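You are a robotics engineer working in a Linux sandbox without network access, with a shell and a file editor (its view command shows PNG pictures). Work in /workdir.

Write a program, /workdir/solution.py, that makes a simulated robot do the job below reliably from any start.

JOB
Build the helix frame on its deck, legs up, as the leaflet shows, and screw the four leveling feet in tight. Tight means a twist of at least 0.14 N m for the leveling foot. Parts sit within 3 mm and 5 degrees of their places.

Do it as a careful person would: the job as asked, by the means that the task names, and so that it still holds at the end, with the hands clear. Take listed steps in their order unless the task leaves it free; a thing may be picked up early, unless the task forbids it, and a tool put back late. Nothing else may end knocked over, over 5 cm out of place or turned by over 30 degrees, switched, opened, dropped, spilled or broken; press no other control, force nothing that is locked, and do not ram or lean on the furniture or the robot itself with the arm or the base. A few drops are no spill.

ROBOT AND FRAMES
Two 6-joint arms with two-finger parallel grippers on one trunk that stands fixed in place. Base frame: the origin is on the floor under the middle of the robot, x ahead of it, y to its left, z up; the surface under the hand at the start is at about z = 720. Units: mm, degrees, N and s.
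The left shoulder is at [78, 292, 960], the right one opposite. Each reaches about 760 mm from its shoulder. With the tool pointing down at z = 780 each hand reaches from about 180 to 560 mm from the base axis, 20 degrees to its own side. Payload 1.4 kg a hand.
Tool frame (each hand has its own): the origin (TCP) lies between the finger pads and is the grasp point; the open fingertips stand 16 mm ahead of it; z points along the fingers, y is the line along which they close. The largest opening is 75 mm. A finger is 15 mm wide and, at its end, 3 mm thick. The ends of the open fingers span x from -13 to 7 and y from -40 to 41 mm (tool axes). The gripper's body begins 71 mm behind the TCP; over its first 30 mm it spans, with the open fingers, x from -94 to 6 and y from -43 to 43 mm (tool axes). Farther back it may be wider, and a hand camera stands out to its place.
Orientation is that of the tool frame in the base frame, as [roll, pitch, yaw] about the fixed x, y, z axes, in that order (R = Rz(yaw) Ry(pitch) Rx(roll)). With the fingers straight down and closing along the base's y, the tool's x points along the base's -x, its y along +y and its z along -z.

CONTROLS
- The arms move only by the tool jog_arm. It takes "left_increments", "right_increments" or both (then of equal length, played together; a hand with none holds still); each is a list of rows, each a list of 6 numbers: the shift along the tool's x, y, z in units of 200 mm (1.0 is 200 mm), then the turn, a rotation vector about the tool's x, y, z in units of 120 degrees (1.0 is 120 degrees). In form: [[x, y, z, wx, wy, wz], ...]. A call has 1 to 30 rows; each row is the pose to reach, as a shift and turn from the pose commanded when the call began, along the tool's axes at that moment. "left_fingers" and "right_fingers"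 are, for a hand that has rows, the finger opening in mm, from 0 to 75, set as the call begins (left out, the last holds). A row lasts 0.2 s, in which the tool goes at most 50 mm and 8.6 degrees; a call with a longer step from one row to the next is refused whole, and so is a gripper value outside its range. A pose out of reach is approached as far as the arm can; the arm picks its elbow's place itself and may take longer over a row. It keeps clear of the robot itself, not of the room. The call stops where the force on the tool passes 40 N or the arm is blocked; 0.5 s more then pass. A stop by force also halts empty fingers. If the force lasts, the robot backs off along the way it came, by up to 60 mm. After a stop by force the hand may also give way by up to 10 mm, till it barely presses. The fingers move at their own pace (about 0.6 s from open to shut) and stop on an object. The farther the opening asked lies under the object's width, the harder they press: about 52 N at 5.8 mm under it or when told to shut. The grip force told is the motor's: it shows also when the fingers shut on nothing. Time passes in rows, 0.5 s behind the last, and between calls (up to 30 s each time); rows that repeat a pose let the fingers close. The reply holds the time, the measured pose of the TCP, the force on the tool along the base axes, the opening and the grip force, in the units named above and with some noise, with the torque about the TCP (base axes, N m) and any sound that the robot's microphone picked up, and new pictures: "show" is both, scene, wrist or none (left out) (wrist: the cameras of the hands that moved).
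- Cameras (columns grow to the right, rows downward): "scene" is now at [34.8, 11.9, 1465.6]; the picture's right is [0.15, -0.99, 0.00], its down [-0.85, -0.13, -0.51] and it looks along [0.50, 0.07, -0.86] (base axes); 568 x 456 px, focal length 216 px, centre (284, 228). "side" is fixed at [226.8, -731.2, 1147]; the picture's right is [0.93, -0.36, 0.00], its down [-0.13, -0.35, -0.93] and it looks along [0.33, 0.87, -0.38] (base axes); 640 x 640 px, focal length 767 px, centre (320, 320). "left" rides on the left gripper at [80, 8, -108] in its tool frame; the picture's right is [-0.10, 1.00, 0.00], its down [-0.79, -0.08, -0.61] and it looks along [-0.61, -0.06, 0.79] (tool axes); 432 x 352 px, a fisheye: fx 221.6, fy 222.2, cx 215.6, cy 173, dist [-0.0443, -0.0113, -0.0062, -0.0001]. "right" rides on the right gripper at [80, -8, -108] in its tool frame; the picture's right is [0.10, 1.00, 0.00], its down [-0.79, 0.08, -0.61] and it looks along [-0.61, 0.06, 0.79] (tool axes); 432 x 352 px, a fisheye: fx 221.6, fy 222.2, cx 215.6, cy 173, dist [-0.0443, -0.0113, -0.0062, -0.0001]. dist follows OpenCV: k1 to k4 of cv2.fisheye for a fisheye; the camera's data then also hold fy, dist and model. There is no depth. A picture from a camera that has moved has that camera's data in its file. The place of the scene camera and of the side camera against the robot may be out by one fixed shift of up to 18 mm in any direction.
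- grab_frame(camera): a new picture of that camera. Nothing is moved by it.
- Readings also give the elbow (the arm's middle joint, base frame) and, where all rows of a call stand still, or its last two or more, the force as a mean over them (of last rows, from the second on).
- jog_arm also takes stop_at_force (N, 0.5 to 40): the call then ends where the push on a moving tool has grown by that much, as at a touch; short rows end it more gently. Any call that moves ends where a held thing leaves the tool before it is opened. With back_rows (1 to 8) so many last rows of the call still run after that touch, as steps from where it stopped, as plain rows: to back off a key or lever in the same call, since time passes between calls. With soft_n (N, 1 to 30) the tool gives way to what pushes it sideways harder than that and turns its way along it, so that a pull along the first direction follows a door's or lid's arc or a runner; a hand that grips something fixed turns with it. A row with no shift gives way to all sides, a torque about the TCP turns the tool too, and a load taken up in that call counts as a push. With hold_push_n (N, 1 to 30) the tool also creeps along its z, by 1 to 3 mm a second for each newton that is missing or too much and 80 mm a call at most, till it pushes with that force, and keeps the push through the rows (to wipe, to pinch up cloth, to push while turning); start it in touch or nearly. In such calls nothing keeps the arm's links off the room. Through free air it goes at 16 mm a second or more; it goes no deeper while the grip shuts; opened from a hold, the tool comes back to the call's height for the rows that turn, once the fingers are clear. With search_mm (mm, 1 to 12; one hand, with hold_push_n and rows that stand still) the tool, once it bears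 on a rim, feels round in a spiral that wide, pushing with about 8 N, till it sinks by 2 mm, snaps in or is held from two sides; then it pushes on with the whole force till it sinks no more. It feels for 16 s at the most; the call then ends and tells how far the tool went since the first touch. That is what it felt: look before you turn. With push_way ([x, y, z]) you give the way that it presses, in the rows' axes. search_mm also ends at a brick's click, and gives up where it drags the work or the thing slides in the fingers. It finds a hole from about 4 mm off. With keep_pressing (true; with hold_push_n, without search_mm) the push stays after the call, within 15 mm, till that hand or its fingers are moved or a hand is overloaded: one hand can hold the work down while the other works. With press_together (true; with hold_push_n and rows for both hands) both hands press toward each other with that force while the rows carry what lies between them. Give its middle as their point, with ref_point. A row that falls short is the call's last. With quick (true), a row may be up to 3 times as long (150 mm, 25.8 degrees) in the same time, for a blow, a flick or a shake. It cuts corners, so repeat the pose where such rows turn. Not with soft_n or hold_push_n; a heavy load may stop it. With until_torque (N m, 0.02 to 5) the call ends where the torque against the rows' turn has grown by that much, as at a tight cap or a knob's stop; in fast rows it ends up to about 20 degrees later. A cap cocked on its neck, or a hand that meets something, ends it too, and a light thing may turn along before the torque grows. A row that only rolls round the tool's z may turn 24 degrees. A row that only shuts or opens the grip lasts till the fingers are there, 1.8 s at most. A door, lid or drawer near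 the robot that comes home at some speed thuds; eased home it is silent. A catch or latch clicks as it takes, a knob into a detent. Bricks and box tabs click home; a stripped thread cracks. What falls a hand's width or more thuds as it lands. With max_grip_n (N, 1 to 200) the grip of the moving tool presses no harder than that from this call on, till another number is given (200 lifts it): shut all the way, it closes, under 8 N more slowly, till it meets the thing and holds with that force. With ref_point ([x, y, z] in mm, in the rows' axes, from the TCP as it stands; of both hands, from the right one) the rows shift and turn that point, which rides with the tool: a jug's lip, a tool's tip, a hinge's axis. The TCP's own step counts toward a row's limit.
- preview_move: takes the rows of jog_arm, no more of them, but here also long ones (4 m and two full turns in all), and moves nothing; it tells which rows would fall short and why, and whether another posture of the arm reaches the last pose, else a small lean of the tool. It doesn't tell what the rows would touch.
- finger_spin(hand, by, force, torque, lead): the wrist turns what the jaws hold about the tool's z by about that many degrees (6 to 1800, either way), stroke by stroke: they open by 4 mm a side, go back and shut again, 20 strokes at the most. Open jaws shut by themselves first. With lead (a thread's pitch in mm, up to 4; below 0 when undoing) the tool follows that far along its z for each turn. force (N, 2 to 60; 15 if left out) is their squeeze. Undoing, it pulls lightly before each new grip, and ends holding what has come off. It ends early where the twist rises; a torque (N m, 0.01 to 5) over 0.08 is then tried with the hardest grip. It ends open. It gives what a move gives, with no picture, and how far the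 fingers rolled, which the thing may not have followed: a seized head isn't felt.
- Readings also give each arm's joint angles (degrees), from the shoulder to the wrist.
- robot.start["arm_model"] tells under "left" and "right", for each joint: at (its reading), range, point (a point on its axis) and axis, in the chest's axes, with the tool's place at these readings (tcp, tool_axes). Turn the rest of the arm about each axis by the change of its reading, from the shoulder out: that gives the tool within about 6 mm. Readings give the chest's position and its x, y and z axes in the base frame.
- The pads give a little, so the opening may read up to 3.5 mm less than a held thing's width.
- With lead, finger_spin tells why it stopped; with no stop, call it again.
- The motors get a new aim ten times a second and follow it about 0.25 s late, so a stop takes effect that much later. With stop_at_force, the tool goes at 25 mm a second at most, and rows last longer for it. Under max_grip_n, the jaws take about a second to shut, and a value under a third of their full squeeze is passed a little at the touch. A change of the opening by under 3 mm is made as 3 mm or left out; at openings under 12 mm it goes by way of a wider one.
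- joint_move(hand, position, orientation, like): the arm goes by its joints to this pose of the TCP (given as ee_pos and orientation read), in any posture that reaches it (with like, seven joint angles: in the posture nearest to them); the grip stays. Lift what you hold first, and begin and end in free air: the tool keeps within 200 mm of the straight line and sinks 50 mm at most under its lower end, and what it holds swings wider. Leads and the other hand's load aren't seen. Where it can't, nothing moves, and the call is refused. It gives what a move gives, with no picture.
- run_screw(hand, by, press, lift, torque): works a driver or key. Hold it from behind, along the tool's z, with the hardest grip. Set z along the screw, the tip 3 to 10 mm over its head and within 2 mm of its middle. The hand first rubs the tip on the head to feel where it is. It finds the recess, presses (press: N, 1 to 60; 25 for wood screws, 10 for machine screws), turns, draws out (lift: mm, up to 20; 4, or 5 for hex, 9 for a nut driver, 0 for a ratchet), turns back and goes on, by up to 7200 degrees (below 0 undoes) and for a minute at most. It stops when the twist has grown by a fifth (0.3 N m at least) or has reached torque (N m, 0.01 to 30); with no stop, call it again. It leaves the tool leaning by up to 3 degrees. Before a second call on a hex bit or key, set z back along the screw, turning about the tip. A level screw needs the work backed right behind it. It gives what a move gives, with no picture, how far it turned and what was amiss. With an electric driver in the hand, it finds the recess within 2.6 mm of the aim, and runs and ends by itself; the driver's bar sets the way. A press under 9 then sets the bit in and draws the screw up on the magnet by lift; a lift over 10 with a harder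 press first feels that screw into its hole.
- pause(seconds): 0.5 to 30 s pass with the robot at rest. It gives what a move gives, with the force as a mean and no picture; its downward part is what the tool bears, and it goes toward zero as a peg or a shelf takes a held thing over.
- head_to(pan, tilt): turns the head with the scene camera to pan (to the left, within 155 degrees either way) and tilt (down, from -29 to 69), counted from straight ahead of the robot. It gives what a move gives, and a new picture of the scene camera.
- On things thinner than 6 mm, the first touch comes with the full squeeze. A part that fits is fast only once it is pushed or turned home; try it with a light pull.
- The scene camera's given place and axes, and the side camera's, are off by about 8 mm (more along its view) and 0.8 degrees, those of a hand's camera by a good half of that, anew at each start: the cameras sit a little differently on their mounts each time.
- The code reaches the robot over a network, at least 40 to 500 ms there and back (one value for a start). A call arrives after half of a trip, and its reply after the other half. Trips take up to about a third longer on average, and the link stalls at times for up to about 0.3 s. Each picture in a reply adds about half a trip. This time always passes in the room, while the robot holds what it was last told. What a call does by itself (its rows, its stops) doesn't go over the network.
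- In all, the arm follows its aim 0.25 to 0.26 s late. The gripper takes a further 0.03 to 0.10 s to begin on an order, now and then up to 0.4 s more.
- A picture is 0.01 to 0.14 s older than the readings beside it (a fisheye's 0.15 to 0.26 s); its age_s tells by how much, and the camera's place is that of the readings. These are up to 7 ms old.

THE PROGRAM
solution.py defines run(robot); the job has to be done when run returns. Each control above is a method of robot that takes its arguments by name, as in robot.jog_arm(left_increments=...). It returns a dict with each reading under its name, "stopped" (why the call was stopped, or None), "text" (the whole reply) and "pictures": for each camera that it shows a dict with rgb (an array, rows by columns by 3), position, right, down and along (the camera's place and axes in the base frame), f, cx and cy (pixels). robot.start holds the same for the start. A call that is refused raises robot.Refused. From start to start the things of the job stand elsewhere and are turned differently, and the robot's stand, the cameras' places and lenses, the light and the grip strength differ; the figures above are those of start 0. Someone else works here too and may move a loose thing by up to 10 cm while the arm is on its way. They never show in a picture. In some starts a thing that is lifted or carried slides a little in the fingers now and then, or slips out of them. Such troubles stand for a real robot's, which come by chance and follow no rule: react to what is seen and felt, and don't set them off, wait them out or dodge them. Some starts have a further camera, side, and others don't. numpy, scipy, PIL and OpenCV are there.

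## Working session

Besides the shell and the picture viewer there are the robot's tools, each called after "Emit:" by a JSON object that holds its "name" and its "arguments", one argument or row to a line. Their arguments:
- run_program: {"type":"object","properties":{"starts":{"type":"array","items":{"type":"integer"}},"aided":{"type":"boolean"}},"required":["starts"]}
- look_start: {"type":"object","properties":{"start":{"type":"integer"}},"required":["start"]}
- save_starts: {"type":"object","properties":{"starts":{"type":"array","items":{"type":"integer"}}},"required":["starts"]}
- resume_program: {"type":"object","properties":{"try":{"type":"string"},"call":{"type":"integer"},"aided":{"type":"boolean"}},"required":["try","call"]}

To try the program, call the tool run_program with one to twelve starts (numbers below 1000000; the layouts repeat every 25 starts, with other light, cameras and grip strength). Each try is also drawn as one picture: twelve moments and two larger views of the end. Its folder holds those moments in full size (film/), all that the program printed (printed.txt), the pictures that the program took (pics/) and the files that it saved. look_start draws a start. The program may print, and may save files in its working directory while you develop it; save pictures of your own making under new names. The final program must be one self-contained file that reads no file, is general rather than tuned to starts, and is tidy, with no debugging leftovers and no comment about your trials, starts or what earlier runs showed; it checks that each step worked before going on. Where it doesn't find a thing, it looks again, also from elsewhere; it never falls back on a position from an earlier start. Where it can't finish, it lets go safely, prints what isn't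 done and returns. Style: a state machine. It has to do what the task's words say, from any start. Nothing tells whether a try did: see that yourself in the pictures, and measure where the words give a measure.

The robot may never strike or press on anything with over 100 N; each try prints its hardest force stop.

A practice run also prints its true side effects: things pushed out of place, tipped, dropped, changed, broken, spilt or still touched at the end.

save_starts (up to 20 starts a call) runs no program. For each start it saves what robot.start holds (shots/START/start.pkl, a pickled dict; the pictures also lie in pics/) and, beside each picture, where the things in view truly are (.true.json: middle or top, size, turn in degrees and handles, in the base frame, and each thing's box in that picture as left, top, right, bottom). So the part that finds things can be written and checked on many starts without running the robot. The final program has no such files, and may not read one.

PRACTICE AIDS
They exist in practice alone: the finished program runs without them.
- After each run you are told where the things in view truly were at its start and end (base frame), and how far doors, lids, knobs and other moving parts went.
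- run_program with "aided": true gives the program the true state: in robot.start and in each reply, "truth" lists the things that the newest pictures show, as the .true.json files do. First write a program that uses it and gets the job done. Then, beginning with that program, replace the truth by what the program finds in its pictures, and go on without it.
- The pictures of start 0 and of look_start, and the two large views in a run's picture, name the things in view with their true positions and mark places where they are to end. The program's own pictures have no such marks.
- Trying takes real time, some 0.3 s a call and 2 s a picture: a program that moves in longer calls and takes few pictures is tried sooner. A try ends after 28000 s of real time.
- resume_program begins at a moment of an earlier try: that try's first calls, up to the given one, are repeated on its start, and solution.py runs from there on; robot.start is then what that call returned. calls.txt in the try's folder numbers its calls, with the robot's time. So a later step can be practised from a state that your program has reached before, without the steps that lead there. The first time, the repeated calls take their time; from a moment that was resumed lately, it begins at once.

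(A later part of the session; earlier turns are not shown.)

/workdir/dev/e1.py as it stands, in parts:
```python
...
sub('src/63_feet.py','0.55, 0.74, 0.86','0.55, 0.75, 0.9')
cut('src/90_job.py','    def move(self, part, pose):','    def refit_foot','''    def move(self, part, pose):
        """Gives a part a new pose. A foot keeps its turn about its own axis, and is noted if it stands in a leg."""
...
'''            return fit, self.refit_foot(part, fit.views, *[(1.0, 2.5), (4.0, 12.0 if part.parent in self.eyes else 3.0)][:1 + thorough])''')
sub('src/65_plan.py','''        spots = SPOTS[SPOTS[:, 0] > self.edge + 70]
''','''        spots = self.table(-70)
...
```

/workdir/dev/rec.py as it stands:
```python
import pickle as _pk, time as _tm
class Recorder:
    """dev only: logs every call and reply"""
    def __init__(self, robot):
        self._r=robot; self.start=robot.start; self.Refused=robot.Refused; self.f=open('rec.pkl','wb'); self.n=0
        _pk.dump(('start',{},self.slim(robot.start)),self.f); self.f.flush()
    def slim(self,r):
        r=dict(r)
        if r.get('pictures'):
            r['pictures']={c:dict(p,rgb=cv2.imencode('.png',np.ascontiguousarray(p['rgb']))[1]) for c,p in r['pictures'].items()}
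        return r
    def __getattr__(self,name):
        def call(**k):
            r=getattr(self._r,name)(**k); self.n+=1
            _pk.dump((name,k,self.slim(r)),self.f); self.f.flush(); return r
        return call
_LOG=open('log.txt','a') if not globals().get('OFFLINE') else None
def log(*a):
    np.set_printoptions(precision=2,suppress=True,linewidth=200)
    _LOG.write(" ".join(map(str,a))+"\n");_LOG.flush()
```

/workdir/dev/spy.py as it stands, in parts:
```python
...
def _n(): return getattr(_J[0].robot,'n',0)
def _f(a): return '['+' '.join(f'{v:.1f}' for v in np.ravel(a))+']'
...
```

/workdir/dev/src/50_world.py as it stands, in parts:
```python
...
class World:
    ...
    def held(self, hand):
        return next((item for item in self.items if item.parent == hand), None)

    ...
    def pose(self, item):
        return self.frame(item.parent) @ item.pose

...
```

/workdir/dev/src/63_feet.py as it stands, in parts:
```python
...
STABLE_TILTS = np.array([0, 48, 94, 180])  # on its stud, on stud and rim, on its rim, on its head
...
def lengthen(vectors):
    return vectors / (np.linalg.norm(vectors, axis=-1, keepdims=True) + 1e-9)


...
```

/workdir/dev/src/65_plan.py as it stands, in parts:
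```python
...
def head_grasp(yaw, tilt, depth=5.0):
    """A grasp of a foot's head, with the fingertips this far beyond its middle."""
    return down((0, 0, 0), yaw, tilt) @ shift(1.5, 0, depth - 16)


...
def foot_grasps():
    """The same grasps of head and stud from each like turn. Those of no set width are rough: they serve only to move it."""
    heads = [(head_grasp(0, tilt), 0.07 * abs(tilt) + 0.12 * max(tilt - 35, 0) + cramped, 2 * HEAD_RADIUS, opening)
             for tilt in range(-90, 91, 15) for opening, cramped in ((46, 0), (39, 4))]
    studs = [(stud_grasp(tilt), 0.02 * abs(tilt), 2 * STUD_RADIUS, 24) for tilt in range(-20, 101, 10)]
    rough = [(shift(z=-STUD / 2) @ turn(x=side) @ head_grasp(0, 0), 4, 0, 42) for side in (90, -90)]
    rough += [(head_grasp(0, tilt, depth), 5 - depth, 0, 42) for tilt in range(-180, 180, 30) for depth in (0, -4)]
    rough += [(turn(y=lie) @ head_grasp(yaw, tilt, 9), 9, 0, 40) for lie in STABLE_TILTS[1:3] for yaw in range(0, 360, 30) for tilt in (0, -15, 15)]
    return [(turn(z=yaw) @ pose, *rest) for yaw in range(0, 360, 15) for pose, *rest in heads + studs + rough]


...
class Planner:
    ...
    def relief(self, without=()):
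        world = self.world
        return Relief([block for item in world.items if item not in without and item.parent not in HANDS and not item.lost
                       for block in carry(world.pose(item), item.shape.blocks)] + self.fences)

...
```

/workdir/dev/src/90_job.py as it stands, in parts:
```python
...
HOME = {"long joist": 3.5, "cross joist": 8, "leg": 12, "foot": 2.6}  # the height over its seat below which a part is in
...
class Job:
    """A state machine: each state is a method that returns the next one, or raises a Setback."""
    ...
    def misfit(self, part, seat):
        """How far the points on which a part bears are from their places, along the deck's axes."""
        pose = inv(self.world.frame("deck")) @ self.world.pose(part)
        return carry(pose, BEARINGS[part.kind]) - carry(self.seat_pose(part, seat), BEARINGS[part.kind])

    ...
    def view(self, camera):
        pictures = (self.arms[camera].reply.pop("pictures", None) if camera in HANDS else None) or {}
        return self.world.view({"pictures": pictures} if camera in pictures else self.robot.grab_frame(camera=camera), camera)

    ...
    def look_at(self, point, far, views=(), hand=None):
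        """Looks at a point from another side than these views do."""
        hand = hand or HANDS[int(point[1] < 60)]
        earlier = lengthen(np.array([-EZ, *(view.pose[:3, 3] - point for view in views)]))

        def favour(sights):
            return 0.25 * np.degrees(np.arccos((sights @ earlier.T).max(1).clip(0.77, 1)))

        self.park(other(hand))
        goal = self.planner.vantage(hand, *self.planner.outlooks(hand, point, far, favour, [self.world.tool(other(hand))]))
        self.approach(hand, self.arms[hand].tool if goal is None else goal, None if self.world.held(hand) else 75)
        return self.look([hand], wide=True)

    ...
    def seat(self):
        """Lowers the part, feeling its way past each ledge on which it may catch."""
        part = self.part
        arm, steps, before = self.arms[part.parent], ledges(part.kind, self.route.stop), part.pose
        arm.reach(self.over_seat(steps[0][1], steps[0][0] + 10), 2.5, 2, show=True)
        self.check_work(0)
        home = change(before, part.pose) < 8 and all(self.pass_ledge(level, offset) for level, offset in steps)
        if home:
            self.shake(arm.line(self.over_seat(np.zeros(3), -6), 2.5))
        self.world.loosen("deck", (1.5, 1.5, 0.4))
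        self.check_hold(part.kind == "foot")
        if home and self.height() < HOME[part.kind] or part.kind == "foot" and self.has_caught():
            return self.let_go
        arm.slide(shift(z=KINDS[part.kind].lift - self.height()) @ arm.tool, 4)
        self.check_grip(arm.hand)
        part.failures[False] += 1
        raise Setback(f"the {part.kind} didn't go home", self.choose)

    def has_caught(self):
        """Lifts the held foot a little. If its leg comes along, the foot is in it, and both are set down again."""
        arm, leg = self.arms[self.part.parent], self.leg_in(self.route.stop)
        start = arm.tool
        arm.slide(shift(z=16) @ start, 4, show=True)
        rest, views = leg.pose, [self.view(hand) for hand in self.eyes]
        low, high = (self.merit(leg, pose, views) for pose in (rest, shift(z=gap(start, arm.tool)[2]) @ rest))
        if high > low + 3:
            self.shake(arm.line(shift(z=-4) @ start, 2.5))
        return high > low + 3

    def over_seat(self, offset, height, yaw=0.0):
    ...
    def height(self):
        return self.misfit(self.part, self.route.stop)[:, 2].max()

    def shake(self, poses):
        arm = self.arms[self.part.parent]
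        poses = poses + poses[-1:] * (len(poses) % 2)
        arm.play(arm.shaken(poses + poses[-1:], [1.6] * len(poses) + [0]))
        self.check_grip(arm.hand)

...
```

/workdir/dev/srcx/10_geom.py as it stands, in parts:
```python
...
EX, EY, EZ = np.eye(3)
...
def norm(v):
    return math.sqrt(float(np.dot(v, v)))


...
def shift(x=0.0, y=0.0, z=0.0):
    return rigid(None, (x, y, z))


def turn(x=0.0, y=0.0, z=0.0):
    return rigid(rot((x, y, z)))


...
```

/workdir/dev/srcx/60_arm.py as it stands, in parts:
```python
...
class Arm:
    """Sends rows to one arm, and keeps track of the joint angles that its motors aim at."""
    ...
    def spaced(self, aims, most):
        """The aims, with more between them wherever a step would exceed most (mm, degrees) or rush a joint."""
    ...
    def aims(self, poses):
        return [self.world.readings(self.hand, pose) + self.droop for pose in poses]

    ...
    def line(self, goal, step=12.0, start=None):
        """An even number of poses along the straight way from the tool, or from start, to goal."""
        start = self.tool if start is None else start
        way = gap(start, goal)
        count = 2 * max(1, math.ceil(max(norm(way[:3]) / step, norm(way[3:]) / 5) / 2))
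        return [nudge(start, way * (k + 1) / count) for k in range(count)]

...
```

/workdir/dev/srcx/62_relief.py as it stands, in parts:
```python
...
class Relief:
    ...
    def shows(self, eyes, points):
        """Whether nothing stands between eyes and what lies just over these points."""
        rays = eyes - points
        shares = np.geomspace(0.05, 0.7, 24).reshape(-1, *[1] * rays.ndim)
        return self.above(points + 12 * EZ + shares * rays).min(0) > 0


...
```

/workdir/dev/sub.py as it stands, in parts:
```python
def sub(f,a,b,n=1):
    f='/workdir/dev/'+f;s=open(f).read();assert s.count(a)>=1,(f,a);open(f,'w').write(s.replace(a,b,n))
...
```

```bash
cd /workdir/dev; cat > /tmp/e.py <<'EOF'
from sub import sub
sub('src/65_plan.py','''    rough += [(turn(y=lie) @ head_grasp(yaw, tilt, 9), 9, 0, 40) for lie in STABLE_TILTS[1:3] for yaw in range(0, 360, 30) for tilt in (0, -15, 15)]
''','''    rough += [(turn(y=lie) @ head_grasp(yaw, 0, 9), 9, 0, 40) for lie in STABLE_TILTS[1:3] for yaw in range(0, 360, 30)]
''')
sub('src/90_job.py','''        earlier = lengthen(np.array([-EZ, *(view.pose[:3, 3] - point for view in views)]))

        def favour(sights):
            return 0.25 * np.degrees(np.arccos((sights @ earlier.T).max(1).clip(0.77, 1)))
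''','''        earlier, relief = lengthen(np.array([-EZ, *(view.pose[:3, 3] - point for view in views)])), self.planner.relief([self.part])

        def favour(sights):
            bare = relief.shows(point + far * sights, point - 15 * EZ)
            return 0.25 * np.degrees(np.arccos((sights @ earlier.T).max(1).clip(0.77, 1))) + 7 * bare
''')
sub('src/90_job.py','''        if home and self.height() < HOME[part.kind] or part.kind == "foot" and self.has_caught():
            return self.let_go
''','''        home = home and self.height() < HOME[part.kind]
        if part.kind == "foot" and not (home and self.height() < 1.3 and norm(self.misfit(part, self.route.stop)) < 4.5):
            home = self.has_caught(home)
        if home:
            return self.let_go
''')
sub('src/90_job.py','''    def has_caught(self):
''','''    def has_caught(self, likely):
''')
sub('src/90_job.py','''        if high > low + 3:
            self.shake(arm.line(shift(z=-4) @ start, 2.5))
        return high > low + 3
''','''        caught = high - low > (-3 if likely else 3)
        if caught:
            self.shake(arm.line(shift(z=-4) @ start, 2.5))
        return caught
''')
EOF
PYTHONPATH=. python3 /tmp/e.py; for f in /workdir/runs/02[3-7]_start*/log.txt; do awk -v f=$f '/== seat/{s=1;buf=""} s{buf=buf "\n" $0} /== let_go|== choose/{if(s && buf ~ /fit_known/ && buf ~ /vs \[/ ){n++}; s=0} END{}' $f; done; cat fs.py | head -40; cat mock.py | head -60
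```

```text
import glob,re,collections,sys,numpy as np
rows=[]
for f in sorted(glob.glob('/workdir/runs/'+sys.argv[1]+'_*/log.txt')):
    d=f.split('/')[-2];st=None;kind=None;L=open(f).read().split('\n');blk=[]
    for l in L:
        m=re.search(r'== (\w+)',l)
        if m:
            if st=='seat' and kind=='foot':
                mis=[i for i,x in enumerate(blk) if ' misfit' in x];mv=[i for i,x in enumerate(blk) if 'moved foot' in x]
                if mv and mis:
                    after=[i for i in mis if i>mv[-1]]
                    if after:
                        v=[float(x) for x in re.search(r'misfit \[(.*?)\]',blk[after[0]]).group(1).split()]
                        t=re.search(r'est-true \[(.*?)\] z(\d+) tilt (\d+)/(\d+)',blk[mv[-1]])
                        rows.append((d[:3]+d[9:],blk[mv[-1]].split()[0],v,t and t.groups(),m.group(1)))
            st=m.group(1);blk=[]
            if st=='take': kind=l.split('tries=')[1].split()[1]
        blk.append(l)
print(len(rows))
A=np.array([r[2] for r in rows if r[4]=='let_go']);lat=np.hypot(A[:,0],A[:,1])
print('lat',np.percentile(lat,[50,75,90,95,99,100]).round(1),'h',np.percentile(A[:,2],[0,5,25,50,75,90,95,100]).round(1))
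for r in rows:
    if r[4]!='let_go' or r[2][2]>2. or np.hypot(*r[2][:2])>3.5 or r[3] and int(r[3][1])>837: print(*r)
"""kinematic mock: perfect arms and perfect sight; checks row limits and collisions.  python3 mock.py LAYOUTS"""
from devlib import *
import devlib,time,types,traceback,t15
G=devlib.__dict__
class Mock:
    class Refused(Exception): pass
    def __init__(s,n):
        s.start=pickle.load(open(f'/workdir/shots/{n}/start.pkl','rb'));s.layout=n
        s.ch={h:Chain(s.start['arm_model'][h],np.array(s.start['chest position'])) for h in HANDS}
        s.q={h:np.array(s.start[h+'_joint angles'])[JOINTS] for h in HANDS};s.op={h:75. for h in HANDS}
        s.P={h:s.ch[h].pose(s.q[h]) for h in HANDS};s.t=0;s.n=0;s.turned=0;s.tq=0;s.state='';s.hits={};s.pics=0;s.cpu=collections.Counter()
    def reply(s,show=None):
        r={'stopped':None,'text':'','clock':s.t,'pictures':{}};s.n+=1;s.t+=.8
        for h in HANDS:
            P=s.P[h];r.update({h+'_ee_pos':P[:3,3],h+'_orientation':to_euler(P[:3,:3]),h+'_joint angles':np.insert(s.q[h],2,0),h+'_opening':s.op[h],h+'_torque':[0,0,s.tq],h+'_contact_force':np.zeros(3),h+'_grasp_force':0})
        return r
    def check(s,h,qs):
        W=s.job.world
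        if not s.job.planner.fences: return
        part=s.job.part
        R=s.job.planner.relief([part])
        for q in qs:
            T=W.tool(h,q);pts=carry(T,hand_points(s.op[h]));a=R.above(pts,-2).min()
            if a<-1 and s.state!='draw_deck' and (s.caller=='travel' or s.state not in('seat','let_go') and a<-12): s.hits[s.state+' hand']=min(s.hits.get(s.state+' hand',0),round(a))
            held=W.held(h)
            if held and s.caller=='travel':
                a=R.above(carry(T@held.pose,held.shape.skin),-2).min()
                if held.kind.endswith('joist'):
                    b=min(R.above(carry(T@turn(y=p)@held.pose,held.shape.skin),0).min() for p in(-15,15));ends=[W.tool(h,e)[:2,3] for e in (s.q0,qs[-1])]
                    if b<5 and min(norm(T[:2,3]-e) for e in ends)>25: s.hits[s.state+' swung']=min(s.hits.get(s.state+' swung',9),round(b))
                if a<3: s.hits[s.state+' part']=min(s.hits.get(s.state+' part',9),round(a))
            o=other(h);d=cKDTree(carry(W.tool(o,s.q[o]),hand_points(s.op[o]))).query(pts)[0].min()
            if d<15 and s.caller=='travel': s.hits[s.state+' arms']=min(s.hits.get(s.state+' arms',99),round(d))
    def joint_move(s,hand,position,orientation,like):
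        s.q[hand]=np.array(like)[JOINTS];s.P[hand]=s.ch[hand].pose(s.q[hand]);s.t+=1;return s.reply()
    def grab_frame(s,camera): s.pics+=1;return s.reply()
    def head_to(s,**k): return s.reply()
    def pause(s,seconds): s.t+=seconds;return s.reply()
    def jog_arm(s,quick=False,show=None,**k):
        f=sys._getframe(2);s.caller=f.f_code.co_name;s.pics+=bool(show)
        for h in HANDS:
            rows=k.get(h+'_increments')
            if rows is None: continue
            assert 1<=len(rows)<=30
            P0=s.P[h];last=P0;qs=[];s.q0=s.q[h]
            if h+'_fingers' in k:
                o=k[h+'_fingers'];assert 0<=o<=75,o
                if o==0:
                    part=s.job.part
                    if s.state=='draw_deck': o=9
                    else:
                        kind=KINDS[part.kind];T=inv(s.job.world.pose(part))@s.job.world.tool(h)
                        o=(kind.widths[np.linalg.norm(kind.grasps-T,axis=(1,2)).argmin()] or 28)-1
                s.op[h]=o
            for r in rows:
                P=P0@rigid(rot(np.array(r[3:])*120),np.array(r[:3])*200);g=gap(last,P);m=3 if quick else 1
                assert norm(g[:3])<=50*m and norm(g[3:])<=8.6*m,g
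                if s.state in('screw','spin','tighten') and s.op[h]<35: s.turned-=g[5]
                last=P;q,sp=s.ch[h].solve(P);qs.append(q);s.t+=.2
                if sp<0 or (q<s.ch[h].limits[:,0]).any() or (q>s.ch[h].limits[:,1]).any(): s.hits[s.state+' limit']=s.hits.get(s.state+' limit',0)+1;os.environ.get('V') and sys.stdout.write(f'{s.n} lim {h} {q} {sp:.0f} {P[:3,3]}\n')
```

```bash
cd /workdir/dev; cat mk.sh build.py; cat > inject.py <<'EOF'

# dev only: lets go of one wooden part and one foot on the way, to practise the recovery
_INJ={}
_otk=Job.take
def _take(self):
    if not _INJ:
        rng=np.random.default_rng(int(abs(self.robot.start['left_joint angles'][0]*1000+self.robot.start['right_ee_pos'][0]*77)))
        _INJ.update(rng=rng,when={int(rng.integers(10)),10+int(rng.integers(4))},part=None)
    n=sum(i.done for i in self.world.items)
    if n in _INJ['when']:
        _INJ['when'].remove(n);_INJ.update(part=self.part,lift=_INJ['rng'].random()<.2)
    return _otk(self)
_take.__name__='take';Job.take=_take
_opl=Arm.play
def _play(self,aims,fingers=None,show=False,**o):
    part=self.world.held(self.hand)
    if part is not None and part is _INJ.get('part') and fingers is None:
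        f=_sys._getframe(1);names=(f.f_code.co_name,f.f_back.f_code.co_name)
        if names[0]=='travel' or _INJ['lift'] and names==('slide','take'):
            _INJ['part']=None;aims=self.spaced(aims,(44,8.2));k=int(_INJ['rng'].integers(len(aims)//4,len(aims)))
            _opl(self,aims[:k+1]);log(_n(),'DROP injected',part.kind,_f(self.world.pose(part)[:3,2:].T),k,len(aims))
            _opl(self,[self.aim]*3,fingers=self.opening+9);r=_opl(self,[self.aim]*3,fingers=0)
            r['stopped']='injected';self.synced=None;self.aim=self.angles;return r
    return _opl(self,aims,fingers,show,**o)
Arm.play=_play
EOF
(python3 mock.py 0 5 20 > /tmp/m1.txt 2>&1 & python3 mock.py 1 3 22 > /tmp/m2.txt 2>&1; wait); cat /tmp/m1.txt /tmp/m2.txt | cut -c1-250
```

```text
cd /workdir/dev; MAIN=1 python3 build.py rec.py spy.py "$@"
import sys,glob,os
skip=('90',) if len(sys.argv)>1 and not os.environ.get('MAIN') else ()
parts=[open(f).read().strip('\n') for f in sorted(glob.glob('/workdir/dev/src/*.py')) if os.path.basename(f)[:2] not in skip]
parts+=[open(f).read().strip('\n') for f in sys.argv[1:]]
open('/workdir/solution.py','w').write('\n\n\n'.join(parts)+'\n')
compile(open('/workdir/solution.py').read(),'solution.py','exec')
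0 t=737 calls=337 pics=237 cpu=15 lL16 lL16 lL16 cL14 cL14 cL14 gL7 gR13 gR15 gR16 fL12Traceback (most recent call last):
  File "/workdir/dev/mock.py", line 101, in f
    try: return o(self)
                ~^^^^^^
  File "/workdir/dev/src/90_job.py", line 567, in seat
    if part.kind == "foot" and not (home and self.height() < 1.3 and norm(self.misfit(part, self.route.stop)) < 4.5):
                                                                     ~~~~^^^^^^^^^^^^^^^^^^^^^^^^^^^^^^^^^^^^
  File "/workdir/dev/src/10_geom.py", line 42, in norm
    return math.sqrt(float(np.dot(v, v)))
                           ~~~~~~^^^^^^
ValueError: shapes (1,3) and (1,3) not aligned: 3 (dim 1) != 1 (dim 0)
 {} [('choose', 4), ('bring', 4), ('study', 2)] []
5 t=818 calls=361 pics=250 cpu=18 lL16 lL16 lL16 cL11 cL14 cL14 gRr7 gL16 gR13 gR15 gR16 fRp4HTraceback (most recent call last):
  File "/workdir/dev/mock.py", line 101, in f
    try: return o(self)
                ~^^^^^^
  File "/workdir/dev/src/90_job.py", line 567, in seat
    if part.kind == "foot" and not (home and self.height() < 1.3 and norm(self.misfit(part, self.route.stop)) < 4.5):
                                                                     ~~~~^^^^^^^^^^^^^^^^^^^^^^^^^^^^^^^^^^^^
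  File "/workdir/dev/src/10_geom.py", line 42, in norm
    return math.sqrt(float(np.dot(v, v)))
                           ~~~~~~^^^^^^
ValueError: shapes (1,3) and (1,3) not aligned: 3 (dim 1) != 1 (dim 0)
 {} [('choose', 5), ('bring', 4), ('study', 2)] []
20 t=816 calls=366 pics=255 cpu=15 lLr-4 lR6 lL14 lL16 cLr5 cR15 cL12 cL13 gR13 gR15 gR10 gR16 fR10Traceback (most recent call last):
  File "/workdir/dev/mock.py", line 101, in f
    try: return o(self)
                ~^^^^^^
  File "/workdir/dev/src/90_job.py", line 567, in seat
    if part.kind == "foot" and not (home and self.height() < 1.3 and norm(self.misfit(part, self.route.stop)) < 4.5):
                                                                     ~~~~^^^^^^^^^^^^^^^^^^^^^^^^^^^^^^^^^^^^
  File "/workdir/dev/src/10_geom.py", line 42, in norm
    return math.sqrt(float(np.dot(v, v)))
                           ~~~~~~^^^^^^
ValueError: shapes (1,3) and (1,3) not aligned: 3 (dim 1) != 1 (dim 0)
 {'bring swung': 4} [('bring', 4), ('choose', 4), ('take', 2)] []
1 t=853 calls=376 pics=259 cpu=18 lLr5 lR16 lL14 lL16 cLr0 cR10 cL13 cL14 gR13 gR15 gR10 gR16 fRp-0HTraceback (most recent call last):
  File "/workdir/dev/mock.py", line 101, in f
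    try: return o(self)
                ~^^^^^^
  File "/workdir/dev/src/90_job.py", line 567, in seat
    if part.kind == "foot" and not (home and self.height() < 1.3 and norm(self.misfit(part, self.route.stop)) < 4.5):
                                                                     ~~~~^^^^^^^^^^^^^^^^^^^^^^^^^^^^^^^^^^^^
  File "/workdir/dev/src/10_geom.py", line 42, in norm
    return math.sqrt(float(np.dot(v, v)))
                           ~~~~~~^^^^^^
ValueError: shapes (1,3) and (1,3) not aligned: 3 (dim 1) != 1 (dim 0)
 {} [('choose', 5), ('bring', 4), ('take', 2)] []
3 t=766 calls=348 pics=246 cpu=14 lR8 lL14 lL15 cLr5 cR15 cL12 cL14 gR8 gR13 gR16 gR16 fR10Traceback (most recent call last):
  File "/workdir/dev/mock.py", line 101, in f
    try: return o(self)
                ~^^^^^^
  File "/workdir/dev/src/90_job.py", line 567, in seat
    if part.kind == "foot" and not (home and self.height() < 1.3 and norm(self.misfit(part, self.route.stop)) < 4.5):
                                                                     ~~~~^^^^^^^^^^^^^^^^^^^^^^^^^^^^^^^^^^^^
  File "/workdir/dev/src/10_geom.py", line 42, in norm
    return math.sqrt(float(np.dot(v, v)))
                           ~~~~~~^^^^^^
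ValueError: shapes (1,3) and (1,3) not aligned: 3 (dim 1) != 1 (dim 0)
 {} [('bring', 4), ('choose', 3), ('study', 2)] []
22 t=846 calls=370 pics=253 cpu=18 lR14 lL15 lL16! cLr6 cR16 cLr6 cR16 cL15 gR13 gR15 gR16 gR16 fRp2HTraceback (most recent call last):
  File "/workdir/dev/mock.py", line 101, in f
    try: return o(self)
                ~^^^^^^
  File "/workdir/dev/src/90_job.py", line 567, in seat
    if part.kind == "foot" and not (home and self.height() < 1.3 and norm(self.misfit(part, self.route.stop)) < 4.5):
                                                                     ~~~~^^^^^^^^^^^^^^^^^^^^^^^^^^^^^^^^^^^^
  File "/workdir/dev/src/10_geom.py", line 42, in norm
    return math.sqrt(float(np.dot(v, v)))
                           ~~~~~~^^^^^^
ValueError: shapes (1,3) and (1,3) not aligned: 3 (dim 1) != 1 (dim 0)
 {'bring swung': 3} [('choose', 6), ('bring', 4), ('study', 2)] []
```

```bash
cd /workdir/dev; cat > /tmp/e.py <<'EOF'
from sub import sub
sub('src/90_job.py','''        home = home and self.height() < HOME[part.kind]
        if part.kind == "foot" and not (home and self.height() < 1.3 and norm(self.misfit(part, self.route.stop)) < 4.5):
''','''        home, off = home and self.height() < HOME[part.kind], self.misfit(part, self.route.stop)[0]
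        if part.kind == "foot" and not (home and off[2] < 1.3 and norm(off[:2]) < 4):
''')
EOF
PYTHONPATH=. python3 /tmp/e.py; (python3 mock.py 0 5 20 > /tmp/m1.txt 2>&1 & python3 mock.py 1 3 22 > /tmp/m2.txt 2>&1; wait); cat /tmp/m1.txt /tmp/m2.txt | cut -c1-250; python3 fs.py 025 | head -30; python3 t236b.py | tail -5 | cut -c1-150
```

```text
0 t=1430 calls=663 pics=371 cpu=25 lL16 lL16 lL16 cL14 cL14 cL14 gL7 gR13 gR15 gR16 fL12 fR14 fR16 fR16 {} [('choose', 8), ('bring', 6), ('spin', 2)] []
5 t=1509 calls=690 pics=386 cpu=29 lL16 lL16 lL16 cL11 cL14 cL14 gRr7 gL16 gR13 gR15 gR16 fRp4H fR10 fR15 fR16 {} [('choose', 9), ('bring', 7), ('take', 2)] []
20 t=1542 calls=722 pics=405 cpu=24 lLr-4 lR6 lL14 lL16 cLr5 cR15 cL12 cL13 gR13 gR15 gR10 gR16 fR10 fR13 fR15 fR16 {'bring swung': 4} [('bring', 7), ('choose', 6), ('take', 2)] []
1 t=1632 calls=754 pics=417 cpu=30 lLr5 lR16 lL14 lL16 cLr0 cR10 cL13 cL14 gR13 gR15 gR10 gR16 fRp-0H fRp4H fR13 fR15 {} [('choose', 10), ('bring', 6), ('hand_over', 3)] []
3 t=1477 calls=693 pics=388 cpu=24 lR8 lL14 lL15 cLr5 cR15 cL12 cL14 gR8 gR13 gR16 gR16 fR10 fR10 fR16 fR16 {} [('bring', 7), ('choose', 6), ('spin', 2)] []
22 t=1561 calls=703 pics=391 cpu=31 lR14 lL15 lL16! cLr6 cR16 cLr6 cR16 cL15 gR13 gR15 gR16 gR16 fRp2H fRp4H fR12 fR16 {'bring swung': 3} [('choose', 10), ('bring', 7), ('hand_over', 3)] []
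51
lat [1.8 2.3 3.2 3.7 7.3 7.8] h [-5.6 -3.2 -1.8 -1.  -0.3  0.6  1.5 15.9]
025204 381 [2.4, -1.2, 21.9] ('0.7 0.8 -0.9', '842', '3', '1') choose
025204 467 [0.6, 1.5, 15.9] ('0.2 0.8 -1.3', '852', '3', '2') let_go
025209 257 [-0.5, -3.6, -2.2] ('0.1 0.3 -2.4', '835', '2', '3') let_go
025210 271 [2.1, -1.0, 20.2] ('-0.3 -1.7 -1.7', '842', '7', '1') choose
025210 526 [6.5, 1.7, -2.5] ('2.2 0.5 -3.6', '835', '1', '21') let_go
025213 308 [3.1, 0.2, 20.7] ('-0.8 -0.9 -1.0', '842', '3', '1') choose
025215 583 [2.1, 3.0, -4.7] ('1.4 -2.3 -6.0', '836', '3', '3') let_go
025220 604 [1.6, -7.6, -3.6] ('2.2 -2.3 -4.9', '836', '3', '3') let_go
025221 547 [-1.5, 3.2, -1.5] ('0.2 0.8 -1.7', '835', '3', '2') let_go
421 434 8 0.98[322. -79. 745.] 0.80[322. -78. 748.] 0.69[322. -79. 745.] 0.65[237. -67. 744.] 0.62[233. -17. 745.] | at true: 0.94 ['0.98', '0.80', '0
436 451 9 0.68[323. -79. 745.] 0.61[336. -72. 745.] 0.49[ 332. -219.  778.] 0.49[231. -15. 772.] 0.48[ 341. -242.  783.] | at true: 0.83 ['0.68']
646 663 10 0.80[320. -79. 745.] 0.61[230.  -1. 771.] 0.61[233. -40. 771.] 0.61[ 232. -126.  771.] 0.55[334. -77. 744.] | at true: 0.85 ['0.80', '0.55'
668 686 11 0.77[321. -79. 745.] 0.64[233.   8. 745.] 0.63[336. -65. 744.] 0.61[235. -33. 745.] 0.59[239.  39. 783.] | at true: 0.86 ['0.77']
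696 720 16 0.95[320. -79. 745.] 0.58[223.  17. 744.] 0.55[341. -63. 744.] 0.51[ 230. -115.  777.] 0.48[235. -73. 744.] | at true: 0.98 ['0.95']
```

```bash
cd /workdir/dev; cp -r src src_028; sh mk.sh inject.py; wc -l ../solution.py; tail -5 ../solution.py | cut -c1-120
```

```text
2907 ../solution.py
            _opl(self,aims[:k+1]);log(_n(),'DROP injected',part.kind,_f(self.world.pose(part)[:3,2:].T),k,len(aims))
            _opl(self,[self.aim]*3,fingers=self.opening+9);r=_opl(self,[self.aim]*3,fingers=0)
            r['stopped']='injected';self.synced=None;self.aim=self.angles;return r
    return _opl(self,aims,fingers,show,**o)
Arm.play=_play
```

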